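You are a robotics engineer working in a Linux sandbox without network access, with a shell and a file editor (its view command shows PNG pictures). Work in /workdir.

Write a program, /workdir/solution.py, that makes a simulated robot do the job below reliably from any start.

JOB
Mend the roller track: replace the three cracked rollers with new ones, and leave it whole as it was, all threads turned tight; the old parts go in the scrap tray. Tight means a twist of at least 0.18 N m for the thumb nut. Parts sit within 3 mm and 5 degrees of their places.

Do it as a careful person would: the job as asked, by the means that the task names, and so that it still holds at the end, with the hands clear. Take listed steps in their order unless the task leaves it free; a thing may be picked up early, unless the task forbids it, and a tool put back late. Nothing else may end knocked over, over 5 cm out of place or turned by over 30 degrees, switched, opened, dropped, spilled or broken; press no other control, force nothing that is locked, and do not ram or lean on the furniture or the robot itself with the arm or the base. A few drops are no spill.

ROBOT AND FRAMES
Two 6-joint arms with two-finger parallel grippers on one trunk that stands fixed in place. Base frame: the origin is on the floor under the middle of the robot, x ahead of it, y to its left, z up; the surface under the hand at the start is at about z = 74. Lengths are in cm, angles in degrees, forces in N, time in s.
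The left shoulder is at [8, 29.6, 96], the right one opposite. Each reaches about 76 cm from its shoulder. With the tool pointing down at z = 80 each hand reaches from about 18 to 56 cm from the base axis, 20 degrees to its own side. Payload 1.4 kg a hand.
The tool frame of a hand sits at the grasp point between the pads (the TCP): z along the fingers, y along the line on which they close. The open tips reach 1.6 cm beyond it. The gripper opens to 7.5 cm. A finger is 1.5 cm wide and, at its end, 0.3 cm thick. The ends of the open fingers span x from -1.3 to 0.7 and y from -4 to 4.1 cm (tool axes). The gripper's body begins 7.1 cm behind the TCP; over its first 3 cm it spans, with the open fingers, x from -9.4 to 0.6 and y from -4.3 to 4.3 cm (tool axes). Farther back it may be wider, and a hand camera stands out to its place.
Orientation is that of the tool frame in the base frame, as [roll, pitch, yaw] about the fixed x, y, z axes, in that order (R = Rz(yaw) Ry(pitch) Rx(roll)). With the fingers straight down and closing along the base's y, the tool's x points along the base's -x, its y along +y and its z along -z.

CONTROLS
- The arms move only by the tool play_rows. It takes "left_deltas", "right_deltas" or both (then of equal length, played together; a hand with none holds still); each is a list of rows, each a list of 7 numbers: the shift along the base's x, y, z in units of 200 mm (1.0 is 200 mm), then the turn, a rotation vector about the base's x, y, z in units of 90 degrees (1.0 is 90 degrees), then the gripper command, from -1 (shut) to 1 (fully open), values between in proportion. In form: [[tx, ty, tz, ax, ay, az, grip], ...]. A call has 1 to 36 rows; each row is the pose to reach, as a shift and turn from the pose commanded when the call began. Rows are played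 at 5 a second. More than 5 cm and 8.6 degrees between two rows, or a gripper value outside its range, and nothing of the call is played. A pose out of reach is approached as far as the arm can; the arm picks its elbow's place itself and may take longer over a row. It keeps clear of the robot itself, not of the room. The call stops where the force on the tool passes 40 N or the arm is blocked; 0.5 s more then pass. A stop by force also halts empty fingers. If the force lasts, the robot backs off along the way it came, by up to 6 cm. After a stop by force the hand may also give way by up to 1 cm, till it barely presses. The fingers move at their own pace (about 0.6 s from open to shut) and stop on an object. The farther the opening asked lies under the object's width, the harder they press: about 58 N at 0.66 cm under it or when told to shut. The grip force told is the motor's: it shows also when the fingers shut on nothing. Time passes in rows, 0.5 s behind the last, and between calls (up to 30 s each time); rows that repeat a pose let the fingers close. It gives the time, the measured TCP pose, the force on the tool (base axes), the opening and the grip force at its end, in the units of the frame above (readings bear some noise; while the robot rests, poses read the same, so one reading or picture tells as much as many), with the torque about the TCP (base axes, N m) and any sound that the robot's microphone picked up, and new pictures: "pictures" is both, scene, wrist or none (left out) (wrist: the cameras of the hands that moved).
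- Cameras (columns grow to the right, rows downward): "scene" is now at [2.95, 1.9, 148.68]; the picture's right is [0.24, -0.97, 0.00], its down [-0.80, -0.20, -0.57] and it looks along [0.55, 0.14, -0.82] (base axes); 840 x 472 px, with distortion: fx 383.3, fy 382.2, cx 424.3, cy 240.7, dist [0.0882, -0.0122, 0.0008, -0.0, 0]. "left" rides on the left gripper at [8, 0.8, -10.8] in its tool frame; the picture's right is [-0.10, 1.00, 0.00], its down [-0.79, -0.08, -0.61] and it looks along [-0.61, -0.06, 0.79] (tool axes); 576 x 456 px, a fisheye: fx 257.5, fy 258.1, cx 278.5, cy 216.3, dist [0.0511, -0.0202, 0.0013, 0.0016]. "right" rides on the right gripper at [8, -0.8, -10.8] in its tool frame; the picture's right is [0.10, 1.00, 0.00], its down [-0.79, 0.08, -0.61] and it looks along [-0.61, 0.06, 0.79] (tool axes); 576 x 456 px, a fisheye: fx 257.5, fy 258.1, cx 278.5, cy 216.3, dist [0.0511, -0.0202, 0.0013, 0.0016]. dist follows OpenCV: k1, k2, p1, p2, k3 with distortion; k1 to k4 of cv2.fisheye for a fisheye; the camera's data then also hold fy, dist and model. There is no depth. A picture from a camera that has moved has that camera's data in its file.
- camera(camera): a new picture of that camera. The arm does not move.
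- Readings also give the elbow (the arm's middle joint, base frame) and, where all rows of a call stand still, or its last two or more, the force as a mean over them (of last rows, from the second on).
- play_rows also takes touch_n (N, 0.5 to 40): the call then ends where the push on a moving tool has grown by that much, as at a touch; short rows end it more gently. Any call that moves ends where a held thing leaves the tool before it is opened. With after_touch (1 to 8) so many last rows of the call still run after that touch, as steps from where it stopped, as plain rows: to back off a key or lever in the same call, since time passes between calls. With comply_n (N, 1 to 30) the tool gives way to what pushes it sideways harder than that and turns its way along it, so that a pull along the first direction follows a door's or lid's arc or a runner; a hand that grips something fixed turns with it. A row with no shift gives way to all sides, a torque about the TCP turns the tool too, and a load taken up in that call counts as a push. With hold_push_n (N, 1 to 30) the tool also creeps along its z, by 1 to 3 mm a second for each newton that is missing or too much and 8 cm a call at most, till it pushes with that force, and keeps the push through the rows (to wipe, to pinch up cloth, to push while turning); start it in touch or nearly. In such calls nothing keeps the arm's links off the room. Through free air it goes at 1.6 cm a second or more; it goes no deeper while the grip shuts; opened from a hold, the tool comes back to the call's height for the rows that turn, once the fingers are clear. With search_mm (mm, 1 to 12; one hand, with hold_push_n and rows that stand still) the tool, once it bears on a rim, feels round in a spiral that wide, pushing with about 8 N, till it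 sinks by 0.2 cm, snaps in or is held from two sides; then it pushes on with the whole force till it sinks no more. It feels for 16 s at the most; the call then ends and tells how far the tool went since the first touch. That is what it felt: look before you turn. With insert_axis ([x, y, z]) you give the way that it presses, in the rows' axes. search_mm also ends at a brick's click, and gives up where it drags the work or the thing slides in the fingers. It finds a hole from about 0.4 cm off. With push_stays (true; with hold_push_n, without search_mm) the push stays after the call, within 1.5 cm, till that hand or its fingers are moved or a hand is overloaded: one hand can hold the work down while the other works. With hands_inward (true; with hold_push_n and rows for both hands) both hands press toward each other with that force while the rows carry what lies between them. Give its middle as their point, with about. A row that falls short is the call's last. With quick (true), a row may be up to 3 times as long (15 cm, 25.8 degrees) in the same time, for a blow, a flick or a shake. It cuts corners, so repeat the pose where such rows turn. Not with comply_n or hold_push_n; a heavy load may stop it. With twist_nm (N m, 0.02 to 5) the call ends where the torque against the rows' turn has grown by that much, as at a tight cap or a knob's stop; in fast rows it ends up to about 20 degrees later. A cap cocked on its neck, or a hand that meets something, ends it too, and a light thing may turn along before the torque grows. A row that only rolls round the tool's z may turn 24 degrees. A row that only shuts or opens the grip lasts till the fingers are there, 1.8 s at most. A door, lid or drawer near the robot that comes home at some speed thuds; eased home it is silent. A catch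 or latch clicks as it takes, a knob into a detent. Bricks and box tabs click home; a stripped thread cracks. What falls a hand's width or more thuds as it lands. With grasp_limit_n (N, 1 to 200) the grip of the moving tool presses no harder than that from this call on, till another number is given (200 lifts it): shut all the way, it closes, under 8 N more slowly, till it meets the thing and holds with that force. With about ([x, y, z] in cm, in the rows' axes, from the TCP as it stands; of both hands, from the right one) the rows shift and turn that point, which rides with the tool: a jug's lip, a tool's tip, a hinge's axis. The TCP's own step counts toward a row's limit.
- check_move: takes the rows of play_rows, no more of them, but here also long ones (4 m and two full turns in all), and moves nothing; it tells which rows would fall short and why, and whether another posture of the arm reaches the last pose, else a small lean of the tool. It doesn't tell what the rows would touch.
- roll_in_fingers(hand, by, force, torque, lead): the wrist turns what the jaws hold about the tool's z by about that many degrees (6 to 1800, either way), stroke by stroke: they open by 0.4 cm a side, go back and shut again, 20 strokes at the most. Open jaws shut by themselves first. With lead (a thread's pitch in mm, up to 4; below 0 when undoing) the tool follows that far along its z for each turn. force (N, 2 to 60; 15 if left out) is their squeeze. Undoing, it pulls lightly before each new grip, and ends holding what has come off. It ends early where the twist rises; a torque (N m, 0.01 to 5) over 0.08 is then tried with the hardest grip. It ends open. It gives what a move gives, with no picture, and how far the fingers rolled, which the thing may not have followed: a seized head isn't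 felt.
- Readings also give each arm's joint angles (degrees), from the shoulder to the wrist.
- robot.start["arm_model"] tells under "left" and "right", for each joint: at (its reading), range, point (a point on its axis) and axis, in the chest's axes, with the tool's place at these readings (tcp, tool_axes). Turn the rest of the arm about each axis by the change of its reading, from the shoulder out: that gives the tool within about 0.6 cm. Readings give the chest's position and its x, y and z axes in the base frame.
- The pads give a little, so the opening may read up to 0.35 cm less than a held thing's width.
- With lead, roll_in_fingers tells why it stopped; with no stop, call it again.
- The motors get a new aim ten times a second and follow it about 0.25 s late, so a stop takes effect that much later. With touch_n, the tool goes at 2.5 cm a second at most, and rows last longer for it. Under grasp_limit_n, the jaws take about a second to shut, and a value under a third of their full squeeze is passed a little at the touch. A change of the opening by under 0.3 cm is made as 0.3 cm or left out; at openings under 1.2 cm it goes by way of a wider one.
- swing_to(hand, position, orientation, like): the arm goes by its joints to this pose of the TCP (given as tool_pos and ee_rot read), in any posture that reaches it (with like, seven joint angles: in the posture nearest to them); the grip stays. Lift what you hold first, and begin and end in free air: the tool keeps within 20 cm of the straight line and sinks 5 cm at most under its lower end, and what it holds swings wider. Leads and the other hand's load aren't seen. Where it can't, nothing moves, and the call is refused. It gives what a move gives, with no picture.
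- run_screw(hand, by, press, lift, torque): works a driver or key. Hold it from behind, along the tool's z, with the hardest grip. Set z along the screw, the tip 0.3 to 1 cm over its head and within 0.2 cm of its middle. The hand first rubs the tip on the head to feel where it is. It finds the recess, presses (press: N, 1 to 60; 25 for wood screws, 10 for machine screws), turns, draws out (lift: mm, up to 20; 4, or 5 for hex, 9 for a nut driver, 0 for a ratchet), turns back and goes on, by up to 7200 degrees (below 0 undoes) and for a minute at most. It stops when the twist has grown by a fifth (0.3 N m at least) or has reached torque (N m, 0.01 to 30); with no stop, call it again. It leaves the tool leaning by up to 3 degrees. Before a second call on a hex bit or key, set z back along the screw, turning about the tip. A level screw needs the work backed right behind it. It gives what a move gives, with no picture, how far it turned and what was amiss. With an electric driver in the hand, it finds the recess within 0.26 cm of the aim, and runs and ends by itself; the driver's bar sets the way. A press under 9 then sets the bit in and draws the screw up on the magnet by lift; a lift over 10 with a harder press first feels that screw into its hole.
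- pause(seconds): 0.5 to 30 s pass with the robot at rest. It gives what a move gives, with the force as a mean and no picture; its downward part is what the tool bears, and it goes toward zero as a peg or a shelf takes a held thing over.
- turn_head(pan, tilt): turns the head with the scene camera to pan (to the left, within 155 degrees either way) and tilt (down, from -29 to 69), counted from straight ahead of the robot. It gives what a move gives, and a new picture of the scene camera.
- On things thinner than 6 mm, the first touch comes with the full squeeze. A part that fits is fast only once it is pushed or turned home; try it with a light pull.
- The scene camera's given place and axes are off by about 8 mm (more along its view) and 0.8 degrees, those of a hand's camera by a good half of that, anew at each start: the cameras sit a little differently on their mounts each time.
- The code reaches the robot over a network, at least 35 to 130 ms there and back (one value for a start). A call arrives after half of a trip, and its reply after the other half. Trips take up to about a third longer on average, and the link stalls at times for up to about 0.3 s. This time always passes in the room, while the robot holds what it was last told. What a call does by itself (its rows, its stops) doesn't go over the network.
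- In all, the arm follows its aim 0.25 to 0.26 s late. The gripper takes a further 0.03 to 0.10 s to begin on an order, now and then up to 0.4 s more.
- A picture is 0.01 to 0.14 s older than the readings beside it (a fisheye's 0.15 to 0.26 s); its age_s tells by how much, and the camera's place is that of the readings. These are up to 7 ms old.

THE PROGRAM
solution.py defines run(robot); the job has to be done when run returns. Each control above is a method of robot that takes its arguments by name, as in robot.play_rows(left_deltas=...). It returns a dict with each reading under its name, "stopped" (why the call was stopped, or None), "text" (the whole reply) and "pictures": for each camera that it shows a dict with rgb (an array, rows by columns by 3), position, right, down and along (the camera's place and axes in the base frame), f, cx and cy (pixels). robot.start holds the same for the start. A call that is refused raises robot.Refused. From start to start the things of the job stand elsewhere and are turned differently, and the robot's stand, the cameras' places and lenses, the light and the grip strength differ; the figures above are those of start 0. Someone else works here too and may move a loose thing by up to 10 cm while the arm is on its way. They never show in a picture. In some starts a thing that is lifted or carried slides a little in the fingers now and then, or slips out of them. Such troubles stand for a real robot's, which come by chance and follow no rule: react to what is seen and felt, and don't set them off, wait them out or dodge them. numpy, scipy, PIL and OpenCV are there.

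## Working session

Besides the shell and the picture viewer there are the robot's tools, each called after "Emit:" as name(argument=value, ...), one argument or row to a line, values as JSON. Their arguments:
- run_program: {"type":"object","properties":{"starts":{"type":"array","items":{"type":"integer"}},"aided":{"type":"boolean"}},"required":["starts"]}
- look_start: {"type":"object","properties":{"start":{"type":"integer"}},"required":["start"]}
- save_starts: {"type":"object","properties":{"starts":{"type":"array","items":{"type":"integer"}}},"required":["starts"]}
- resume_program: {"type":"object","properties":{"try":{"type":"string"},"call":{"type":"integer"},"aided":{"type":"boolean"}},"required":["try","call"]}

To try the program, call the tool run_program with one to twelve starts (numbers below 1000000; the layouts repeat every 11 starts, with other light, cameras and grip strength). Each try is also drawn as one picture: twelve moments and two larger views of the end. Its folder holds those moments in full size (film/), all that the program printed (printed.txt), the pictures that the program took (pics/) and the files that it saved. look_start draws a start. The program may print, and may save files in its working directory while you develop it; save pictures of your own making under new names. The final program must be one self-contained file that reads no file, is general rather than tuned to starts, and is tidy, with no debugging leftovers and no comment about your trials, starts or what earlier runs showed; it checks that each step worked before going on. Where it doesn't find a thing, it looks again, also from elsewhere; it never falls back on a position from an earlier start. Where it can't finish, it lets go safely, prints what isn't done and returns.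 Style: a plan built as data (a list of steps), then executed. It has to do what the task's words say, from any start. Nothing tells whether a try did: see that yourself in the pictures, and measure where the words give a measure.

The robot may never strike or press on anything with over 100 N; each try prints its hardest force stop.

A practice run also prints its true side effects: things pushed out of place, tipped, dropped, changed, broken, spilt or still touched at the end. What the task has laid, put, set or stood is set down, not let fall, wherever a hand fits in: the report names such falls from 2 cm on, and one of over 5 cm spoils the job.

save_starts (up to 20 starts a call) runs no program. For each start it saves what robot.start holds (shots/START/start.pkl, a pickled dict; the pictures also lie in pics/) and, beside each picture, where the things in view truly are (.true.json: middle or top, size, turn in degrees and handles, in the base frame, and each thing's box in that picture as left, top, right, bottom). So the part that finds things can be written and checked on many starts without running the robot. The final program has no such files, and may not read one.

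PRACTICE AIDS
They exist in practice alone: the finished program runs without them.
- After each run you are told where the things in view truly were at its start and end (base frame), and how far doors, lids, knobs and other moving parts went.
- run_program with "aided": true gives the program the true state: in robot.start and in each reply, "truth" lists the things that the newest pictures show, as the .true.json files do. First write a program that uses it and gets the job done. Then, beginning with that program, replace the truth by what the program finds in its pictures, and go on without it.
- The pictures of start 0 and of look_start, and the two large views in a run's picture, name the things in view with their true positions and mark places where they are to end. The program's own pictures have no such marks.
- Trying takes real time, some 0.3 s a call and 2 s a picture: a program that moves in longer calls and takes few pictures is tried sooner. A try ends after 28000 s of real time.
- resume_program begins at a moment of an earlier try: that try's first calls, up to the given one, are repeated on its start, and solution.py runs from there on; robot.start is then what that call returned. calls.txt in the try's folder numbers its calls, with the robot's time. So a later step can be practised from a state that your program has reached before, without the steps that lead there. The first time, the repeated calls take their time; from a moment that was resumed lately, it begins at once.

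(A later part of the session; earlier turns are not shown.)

View /workdir/tmp/m0.png

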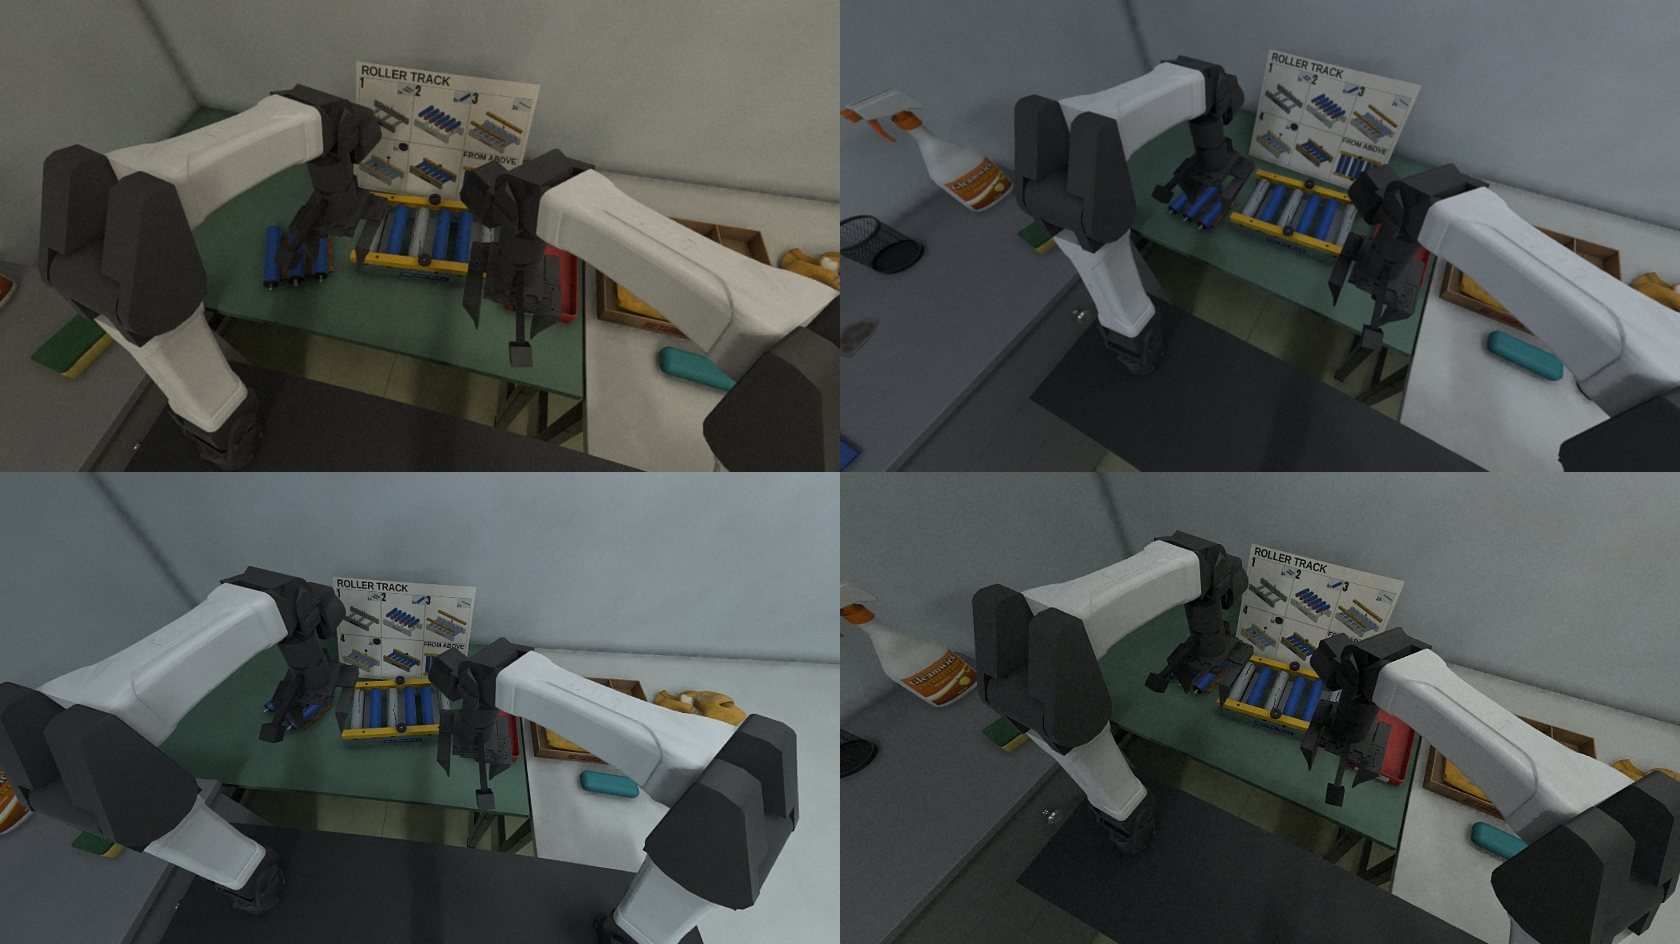

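View /workdir/tmp/m1.png

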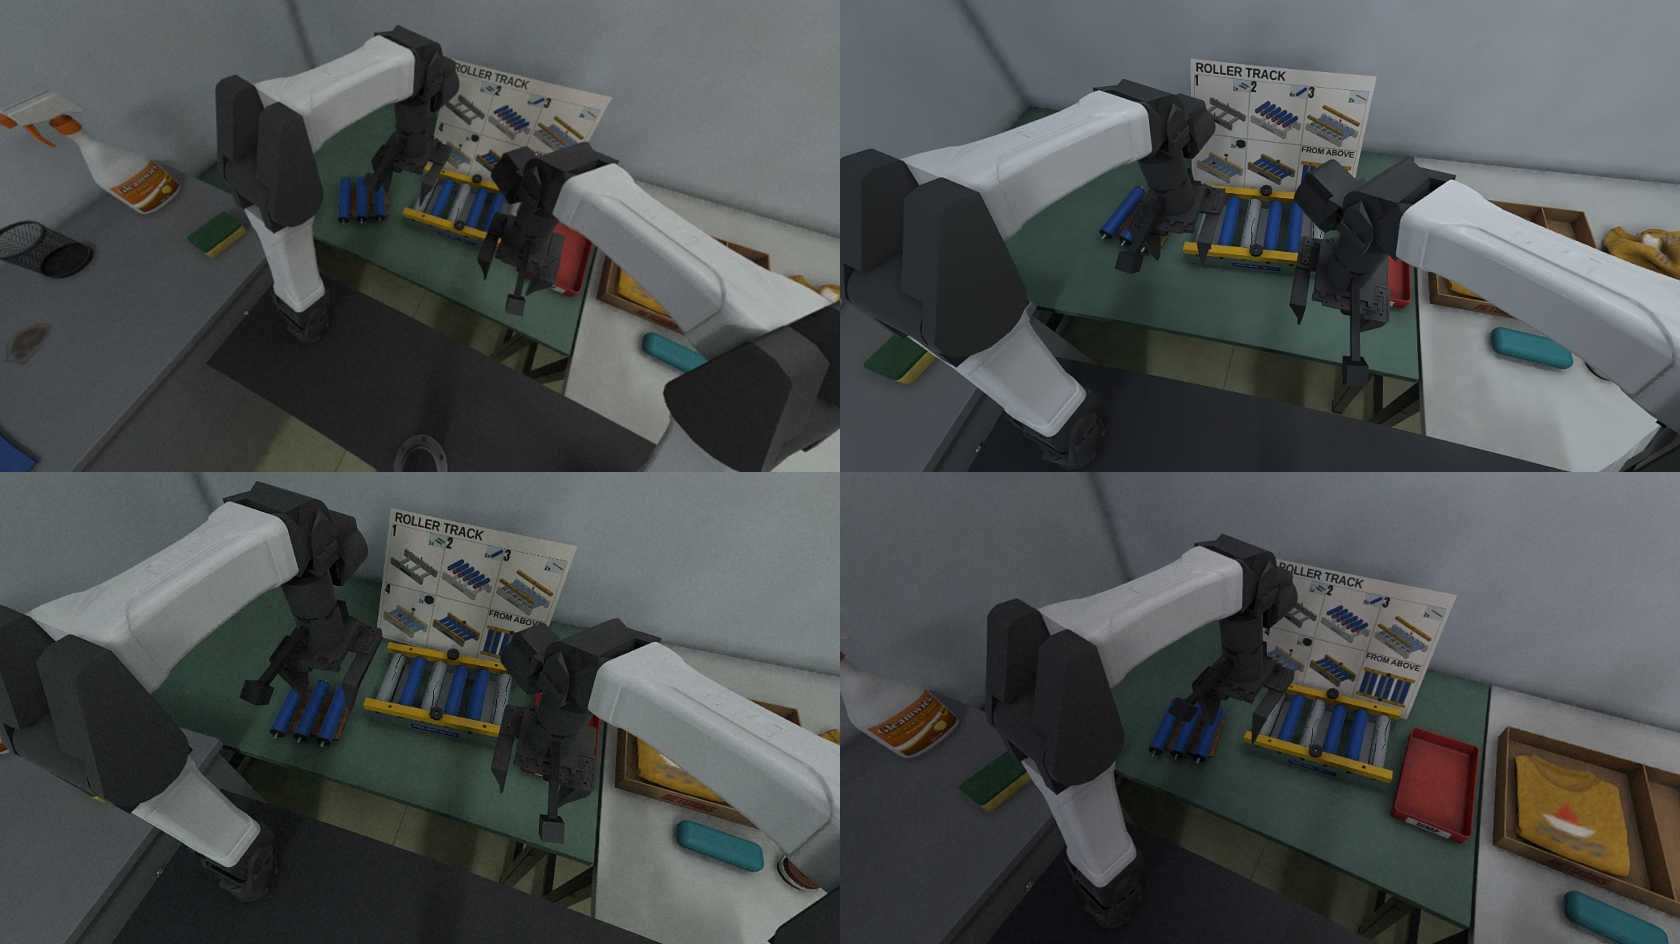

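View /workdir/tmp/m2.png

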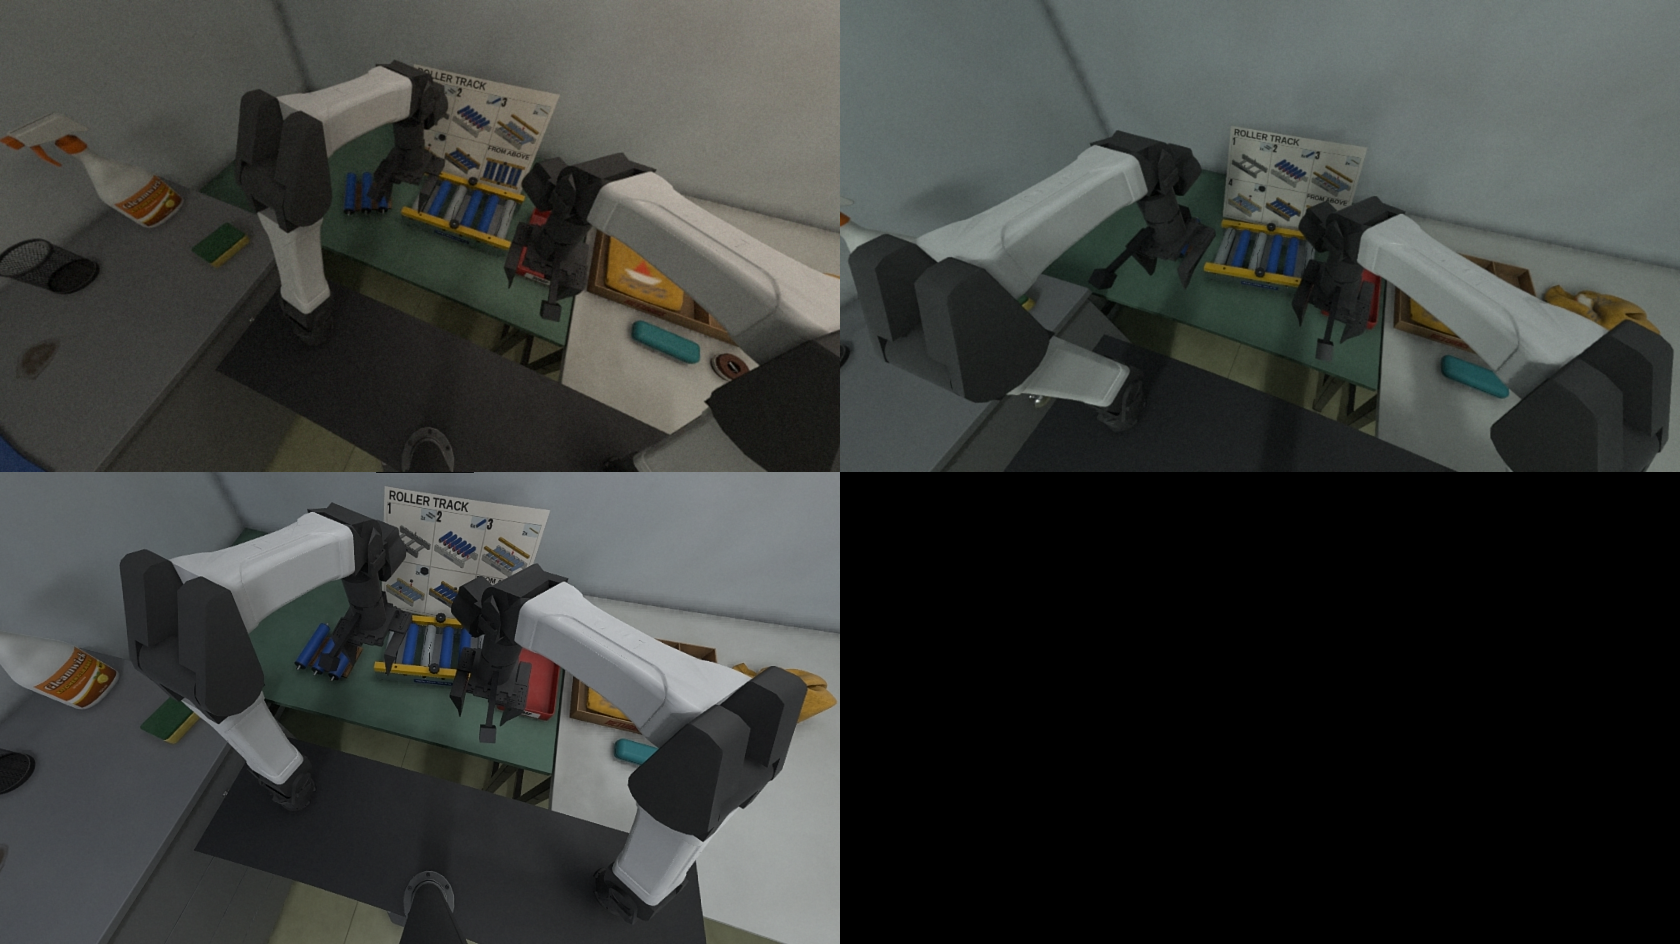

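```bash
cd /workdir; cat > base.py <<'EOF'
import numpy as np, cv2, pickle, os
from scipy.spatial.transform import Rotation as Rot
def rot(rpy): return Rot.from_euler('xyz', rpy, degrees=True).as_matrix()
def Rz(a): return Rot.from_euler('z', a, degrees=True).as_matrix()
def Ry(a): return Rot.from_euler('y', a, degrees=True).as_matrix()
def Rx(a): return Rot.from_euler('x', a, degrees=True).as_matrix()
DOWN=np.diag([-1.,1,-1])
def ori(yaw=0,tilt=0,roll=0): return Rz(yaw)@Ry(-tilt)@DOWN@Rz(roll)
class X:
    def __init__(s,robot):
        s.r=robot; s.last=robot.start; s.grip={'left':1,'right':1}; s.log=[]
    def pose(s,h): return np.array(s.last[h+'_tool_pos']),rot(s.last[h+'_ee_rot'])
    def note(s,tag,r):
        if 'left_tool_pos' in r: s.last=r
        s.log.append((tag,r))
        return r
    def show(s,h,tag=''):
        r=s.last
        print(tag,h,'t',r['time'],'p',r[h+'_tool_pos'],'rot',r[h+'_ee_rot'],'F',r[h+'_force'],'M',r[h+'_moment'],'w',r[h+'_gripper_width'],r[h+'_gripper_force'],'q',r[h+'_joint angles'],'stop',r['stopped'])
    def rel(s,h,d,rv=(0,0,0),grip=None,step=3.,astep=7.,hold=1,**kw):
        d=np.array(d,float); rv=np.array(rv,float)
        if grip is not None: s.grip[h]=grip
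        n=int(max(1,np.ceil(np.linalg.norm(d)/step),np.ceil(np.linalg.norm(rv)/astep)))
        rows=[[*(d*k/n/20),*(rv*k/n/90),s.grip[h]] for k in range(1,n+1)]
        rows+= [rows[-1]]*hold
        return s.note('rel',s.r.play_rows(**{h+'_deltas':[list(map(float,r)) for r in rows]},**kw))
    def go(s,h,p,R,**kw):
        p0,R0=s.pose(h)
        return s.rel(h,np.array(p)-p0,Rot.from_matrix(R@R0.T).as_rotvec(degrees=True),**kw)
    def cam(s,c): return s.note('cam',s.r.camera(camera=c))
    def save(s): pickle.dump(s.log,open('log.pkl','wb'))
EOF
cat > exp1.py <<'EOF'
def run(robot):
    x=X(robot)
    print(os.getcwd(), dir(robot))
    r=x.go('right',[28,-38,100],ori(0,0)); print(r['text']); print(r.keys())
    x.go('left',[25,45,103],ori(0,0)); x.show('left')
    r=x.cam('scene'); print(r['text']); print(r.keys())
    for p,R in [([50,13,95],ori(0,0)),([45,12,88],ori(0,0)),([45.6,11.9,84.5],ori(6,0)),([45,23,85],ori(6,0)),([54,23,86],ori(6,20)),([62,13.5,87],ori(6,35)),([60,13.5,95],ori(6,50)),([45,13,95],ori(6,-10)),([36,12,82],ori(6,45)),([40,30,95],ori(6,20)),([44,41,86],ori(24,0))]:
        x.go('left',p,R); x.show('left',str(p)); 
        x.go('left',p,R,pictures='wrist'); x.show('left',str(p))
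    x.go('left',[30,41,100],ori(0,0))
    x.save()
EOF
cat base.py exp1.py > solution.py
```

```text
(no output)
```

Emit:
run_program(
  starts=[0],
  aided=true,
)

```text
start 0: the program ran to its end; ended at 40 s after 26 calls; force stops 0; side effects: none; picture: runs/002_start0/film.png
truly, at the start (base frame, cm): track frame middle [54.3, 12.7, 77.6], turned -84.0 degrees; blue roller middle [41.6, 46.4, 76.4], turned -66.0 degrees; blue roller middle [53.5, 20.5, 78.0], turned -84.0 degrees; blue roller middle [43.8, 41.7, 76.4], turned -66.0 degrees; blue roller middle [54.5, 10.1, 78.0], turned -84.0 degrees; blue roller middle [55.0, 4.9, 78.0], turned -84.0 degrees; blue roller middle [45.9, 36.9, 76.4], turned -66.0 degrees; guide bar middle [45.6, 11.9, 79.4], turned -84.0 degrees; guide bar middle [62.9, 13.5, 79.4], turned -84.0 degrees; thumb nut middle [45.6, 11.9, 80.9], turned -84.0 degrees; thumb nut middle [62.9, 13.5, 80.9], turned -84.0 degrees; cracked roller middle [53.0, 25.6, 78.0], turned -84.0 degrees; cracked roller middle [54.0, 15.3, 78.0], turned -84.0 degrees; cracked roller middle [55.5, -0.2, 78.0], turned -84.0 degrees; scrap top [52.8, -13.3, 74.4], turned -90.0 degrees; roller rest middle [43.8, 41.6, 74.6], turned -66.0 degrees
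truly, at the end (base frame, cm): track frame middle [54.3, 12.7, 77.6], turned -84.0 degrees; blue roller middle [41.6, 46.4, 76.4], turned -66.0 degrees; blue roller middle [53.5, 20.5, 78.0], turned -84.0 degrees; blue roller middle [43.8, 41.7, 76.4], turned -66.0 degrees; blue roller middle [54.5, 10.1, 78.0], turned -84.0 degrees; blue roller middle [55.0, 4.9, 78.0], turned -84.0 degrees; blue roller middle [45.9, 36.9, 76.4], turned -66.0 degrees; guide bar middle [45.6, 11.9, 79.4], turned -84.0 degrees; guide bar middle [62.9, 13.5, 79.4], turned -84.0 degrees; thumb nut middle [45.6, 11.9, 80.9], turned -84.0 degrees; thumb nut middle [62.9, 13.5, 80.9], turned -84.0 degrees; cracked roller middle [53.0, 25.6, 78.0], turned -84.0 degrees; cracked roller middle [54.0, 15.3, 78.0], turned -84.0 degrees; cracked roller middle [55.5, -0.2, 78.0], turned -84.0 degrees; scrap top [52.8, -13.3, 74.4], turned -90.0 degrees; glasses case middle [37.8, -42.0, 75.8], turned -3.0 degrees
.4, 20.6, -173.9] F [-3.3, 1.0, -0.4] M [-0.02, 0.03, 0.04] w 7.51 0.0 q [8.6, 42.0, 0.0, 73.5, 44.4, 94.5, 13.7] stop None
[54, 23, 86] left t 19.5 p [54.08, 23.04, 85.99] rot [-179.8, 20.1, -174.0] F [-1.5, 0.2, 0.5] M [0.02, 0.03, -0.01] w 7.51 0.0 q [8.6, 42.6, 0.0, 73.3, 44.4, 94.8, 13.8] stop None
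[62, 13.5, 87] left t 21.4 p [61.83, 13.55, 86.64] rot [179.8, 34.9, -174.4] F [-4.0, 1.5, 0.3] M [-0.02, -0.04, -0.05] w 7.51 0.0 q [18.9, 55.2, 0.0, 53.1, 39.3, 103.9, 20.5] stop None
[62, 13.5, 87] left t 22.4 p [62.1, 13.51, 87.17] rot [180.0, 35.3, -173.8] F [-0.9, 0.0, -0.9] M [-0.04, 0.01, -0.03] w 7.51 0.0 q [18.9, 55.6, 0.0, 51.4, 40.3, 104.2, 20.9] stop None
[60, 13.5, 95] left t 23.9 p [60.0, 13.51, 94.32] rot [179.8, 49.0, -173.8] F [2.3, -1.2, 0.2] M [-0.01, 0.03, 0.0] w 7.51 0.0 q [21.6, 36.1, 0.0, 75.9, 22.6, 110.9, 19.1] stop None
[60, 13.5, 95] left t 24.9 p [59.97, 13.46, 95.01] rot [179.5, 49.9, -174.4] F [0.4, -0.2, -0.2] M [-0.02, 0.02, 0.0] w 7.51 0.0 q [21.8, 35.2, 0.0, 76.2, 22.3, 111.1, 18.6] stop None
[45, 13, 95] left t 26.9 p [51.44, 12.27, 95.54] rot [-177.5, 14.0, -173.8] F [-2.5, 0.7, -1.3] M [-0.08, -0.2, -0.05] w 7.51 0.0 q [20.4, 52.7, 0.0, 32.7, 80.9, 94.0, 25.8] stop None
[45, 13, 95] left t 27.7 p [52.03, 11.76, 95.64] rot [-176.5, 15.0, -173.5] F [-4.8, 2.1, -2.8] M [-0.09, -0.27, -0.01] w 7.51 0.0 q [20.6, 53.7, 0.0, 30.8, 80.5, 93.6, 26.1] stop None
[36, 12, 82] left t 30.1 p [33.42, 13.11, 81.88] rot [177.6, 38.0, -173.7] F [1.1, -1.2, 0.2] M [0.03, 0.03, -0.02] w 7.51 0.1 q [41.4, 9.8, 0.0, 138.5, 5.7, 118.9, 41.7] stop None
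[36, 12, 82] left t 31.3 p [35.59, 12.33, 81.92] rot [179.6, 44.9, -174.2] F [0.4, -0.6, 0.8] M [0.0, -0.02, 0.03] w 7.51 0.1 q [41.6, 11.6, 0.0, 140.7, -6.0, 121.6, 37.8] stop None
[40, 30, 95] left t 33.8 p [39.96, 29.99, 94.81] rot [179.6, 20.5, -174.1] F [0.3, -0.5, -0.6] M [0.02, -0.03, 0.01] w 7.51 0.0 q [0.5, 5.9, 0.0, 105.6, 48.2, 92.7, 6.1] stop None
[40, 30, 95] left t 34.8 p [39.99, 29.9, 95.01] rot [-180.0, 19.8, -174.0] F [-0.7, 0.7, 0.2] M [0.01, -0.04, -0.02] w 7.51 0.1 q [0.4, 6.5, 0.0, 104.4, 49.5, 92.1, 6.1] stop None
[44, 41, 86] left t 36.6 p [44.16, 41.07, 86.05] rot [180.0, 0.4, -156.3] F [-1.1, -1.0, 0.2] M [0.01, -0.04, -0.05] w 7.51 0.0 q [-16.9, 41.1, 0.0, 75.8, 62.6, 90.0, 6.8] stop None
[44, 41, 86] left t 37.7 p [43.92, 40.88, 86.0] rot [-180.0, -0.4, -156.2] F [-3.1, -0.2, -1.3] M [0.01, -0.02, -0.01] w 7.51 0.0 q [-16.8, 41.3, 0.0, 75.8, 63.3, 90.0, 7.0] stop None
```

```bash
cd /workdir; ls -R runs/002_start0 | head -70; head -c 3500 runs/002_start0/printed.txt; cat runs/002_start0/calls.txt | cut -c1-200 | head -8
```

```text
runs/002_start0:
calls.txt
film
film.png
log.pkl
pics
printed.txt
solution.py

runs/002_start0/film:
00_0s.png
01_6s.png
02_6s.png
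03_6s.png
04_11s.png
05_17s.png
06_22s.png
07_28s.png
08_34s.png
09_34s.png
10_40s.png
11_40s.png

runs/002_start0/pics:
000_left.json
000_left.png
000_right.json
000_right.png
000_scene.json
000_scene.png
004_scene.json
004_scene.png
006_left.json
006_left.png
009_left.json
009_left.png
011_left.json
011_left.png
013_left.json
013_left.png
016_left.json
016_left.png
018_left.json
018_left.png
021_left.json
021_left.png
023_left.json
023_left.png
026_left.json
026_left.png
029_left.json
029_left.png
031_left.json
031_left.png
/workdir/runs/002_start0 ['Refused', '__class__', '__delattr__', '__dict__', '__dir__', '__doc__', '__eq__', '__firstlineno__', '__format__', '__ge__', '__getattr__', '__getattribute__', '__getstate__', '__gt__', '__hash__', '__init__', '__init_subclass__', '__le__', '__lt__', '__module__', '__ne__', '__new__', '__reduce__', '__reduce_ex__', '__repr__', '__setattr__', '__sizeof__', '__static_attributes__', '__str__', '__subclasshook__', '__weakref__', '_answer', '_n', 'start']
time: 3.2
left_tool_pos: [32.29, 23.08, 97.04]
left_ee_rot: [-179.8, 0.6, -179.9]
left_force: [0.4, 0.4, -0.3]
left_moment: [0.0, 0.02, 0.04]
left_gripper_width: 7.51
left_gripper_force: 0.2
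left_joint angles: [12.7, 8.7, 0.0, 97.2, 73.4, 89.9, 12.7]
left_elbow: [11.9, 28.69, 122.11]
right_tool_pos: [27.78, -38.26, 99.8]
right_ee_rot: [-179.2, 0.2, -180.0]
right_force: [-0.4, 0.0, 0.4]
right_moment: [-0.04, 0.0, 0.0]
right_gripper_width: 7.51
right_gripper_force: 0.0
right_joint angles: [-17.1, 0.2, 0.0, 100.2, 79.1, 90.7, -17.1]
right_elbow: [8.0, -30.61, 122.42]
right joints allow a turn about the tool's z of: [140.0, -100.0]
chest position: [0.01, 0.0, 96.01]
chest axes: [[1.0, 0.0, 0.0], [0.0, 1.0, 0.0], [0.0, 0.0, 1.0]]
head pan, tilt: [14.2, 55.2]
dict_keys(['stopped', 'text', 'time', 'left_tool_pos', 'left_ee_rot', 'left_force', 'left_moment', 'left_gripper_width', 'left_gripper_force', 'left_joint angles', 'left_elbow', 'right_tool_pos', 'right_ee_rot', 'right_force', 'right_moment', 'right_gripper_width', 'right_gripper_force', 'right_joint angles', 'right_elbow', "right joints allow a turn about the tool's z of", 'chest position', 'chest axes', 'head pan, tilt', 'truth', 'pictures'])
 left t 5.6 p [24.94, 45.14, 103.19] rot [179.3, -0.2, 179.9] F [-1.3, -0.6, -1.2] M [0.03, -0.02, -0.01] w 7.51 0.1 q [-32.6, 2.1, 0.0, 90.6, 87.1, 90.7, -32.7] stop None
taken
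dict_keys(['stopped', 'text', 'taken', 'truth', 'pictures'])
[50, 13, 95] left t 8.7 p [46.81, 18.8, 96.3] rot [-178.7, 4.2, -179.9] F [-3.7, 0.8, -2.2] M [-0.04, -0.13, 0.01] w 7.51 0.2 q [13.8, 43.2, 0.0, 48.2, 84.1, 89.7, 13.8] stop None
[50, 13, 95] left t 9.5 p [46.84, 18.47, 96.03] rot [-178.7, 4.0, -179.9] F [-3.4, 0.5, -1.3] M [-0.03, -0.17, 0.0] w 7.51 0.1 q [14.2, 43.7, 0.0, 48.0, 84.1, 89.7, 14.2] stop None
[45, 12, 88] left t 11.2 p [43.56, 12.5, 88.44] rot [179.2, -3.5, 179.9] F [-0.9, -0.2, 0.3] M [0.02, 0.04, 0.04] w 7.51 0.1 q [22.4, 48.4, 0.0, 58.5, 76.6, 89.4, 22.3] stop None
[45, 12, 88] left t 12.2 p [44.95, 11.83, 87.96] rot [-179.8, 0.0, -180.0] F [-0.5, -0.4, 0.2] M [-0.02, -0.05, 0.0] w 7.51 0.0 q [22.7, 48.5, 0.0, 58.6, 72.8, 89.8, 22.7] stop None
[45.6, 11.9, 84.5] left t 13.4 p [45.5, 11.61, 84.48] rot [-180.0, 0.1, -174.2] F [0.4, -0.6, 0.0] M [-0.01, -0.01, -0.01] w 7.51 0.1 q [22.2, 50.8, 0.0, 62.4, 66.6, 90.0, 28.0] stop None
[45.6, 11.9, 84.5] left t 14.4 p [45.61, 11.9, 84.49] rot [-180.0, 0.1, -173.9] F [0.6, 0.0, 0.4] M [-0.01, 0.01, -0.03] w 7.51 0.1 q [21.9, 50.8, 0.0, 62.4, 66.7, 90.0, 28.0] stop None
[45, 23, 85] left t 16.0 p [44.93, 23.12, 84.77] rot [179.7, -0.9, -173.7] F [1.0, -1.0, 0.1] M [0.01, 0.0, 0.02] w 7.51 0.1 q [8.4, 42.6, 0.0, 76.6, 61.8, 90.1, 14.7] stop None
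[45, 23, 85] left t 17.0 p [45.12, 23.0, 84.91] rot [179.8, -0.1, -173.9] F [0.6, 0.0, 0.1] M [0.02, 0.01, -0.02] w 7.51 0.0 q [8.6, 42.1, 0.0, 76.9, 61.1, 90.1, 14.7] stop None
[54, 23, 86] left t 18.5 p [54.1, 23.01, 86.46] rot [-179.4, 20.6, -173.9] F [-3.3, 1.0, -0.4] M [-0.02, 0.03, 0.01 3.2 s play_rows
2 5.6 s play_rows
3 5.7 s camera
4 8.7 s play_rows
5 9.5 s play_rows
6 11.2 s play_rows
7 12.2 s play_rows
8 13.4 s play_rows
```

```bash
cd /workdir; cat > mont.py <<'EOF'
import sys,cv2,numpy as np
out=sys.argv[1]; cols=int(sys.argv[2]); sc=float(sys.argv[3]); fs=sys.argv[4:]
ims=[]
for f in fs:
    im=cv2.imread(f); im=cv2.resize(im,None,fx=sc,fy=sc,interpolation=cv2.INTER_CUBIC if sc>1 else cv2.INTER_AREA)
    im=(255*(im/255.)**0.7).astype(np.uint8)
    cv2.putText(im,f.split('/')[-1][:-4],(5,18),0,0.6,(0,255,255),2); ims.append(im)
h=max(i.shape[0] for i in ims); w=max(i.shape[1] for i in ims)
ims=[np.pad(i,((0,h-i.shape[0]),(0,w-i.shape[1]),(0,0))) for i in ims]
while len(ims)%cols: ims.append(np.zeros_like(ims[0]))
cv2.imwrite(out,np.vstack([np.hstack(ims[i:i+cols]) for i in range(0,len(ims),cols)]))
EOF
P=runs/002_start0/pics; python3 mont.py tmp/a.png 2 1.5 $P/006_left.png $P/009_left.png $P/011_left.png $P/013_left.png;  python3 mont.py tmp/b.png 2 1.5 $P/016_left.png $P/018_left.png $P/021_left.png $P/026_left.png; python3 mont.py tmp/c.png 2 1.5 $P/029_left.png $P/031_left.png; python3 mont.py tmp/d.png 1 2 $P/004_scene.png
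```

```text
(no output)
```

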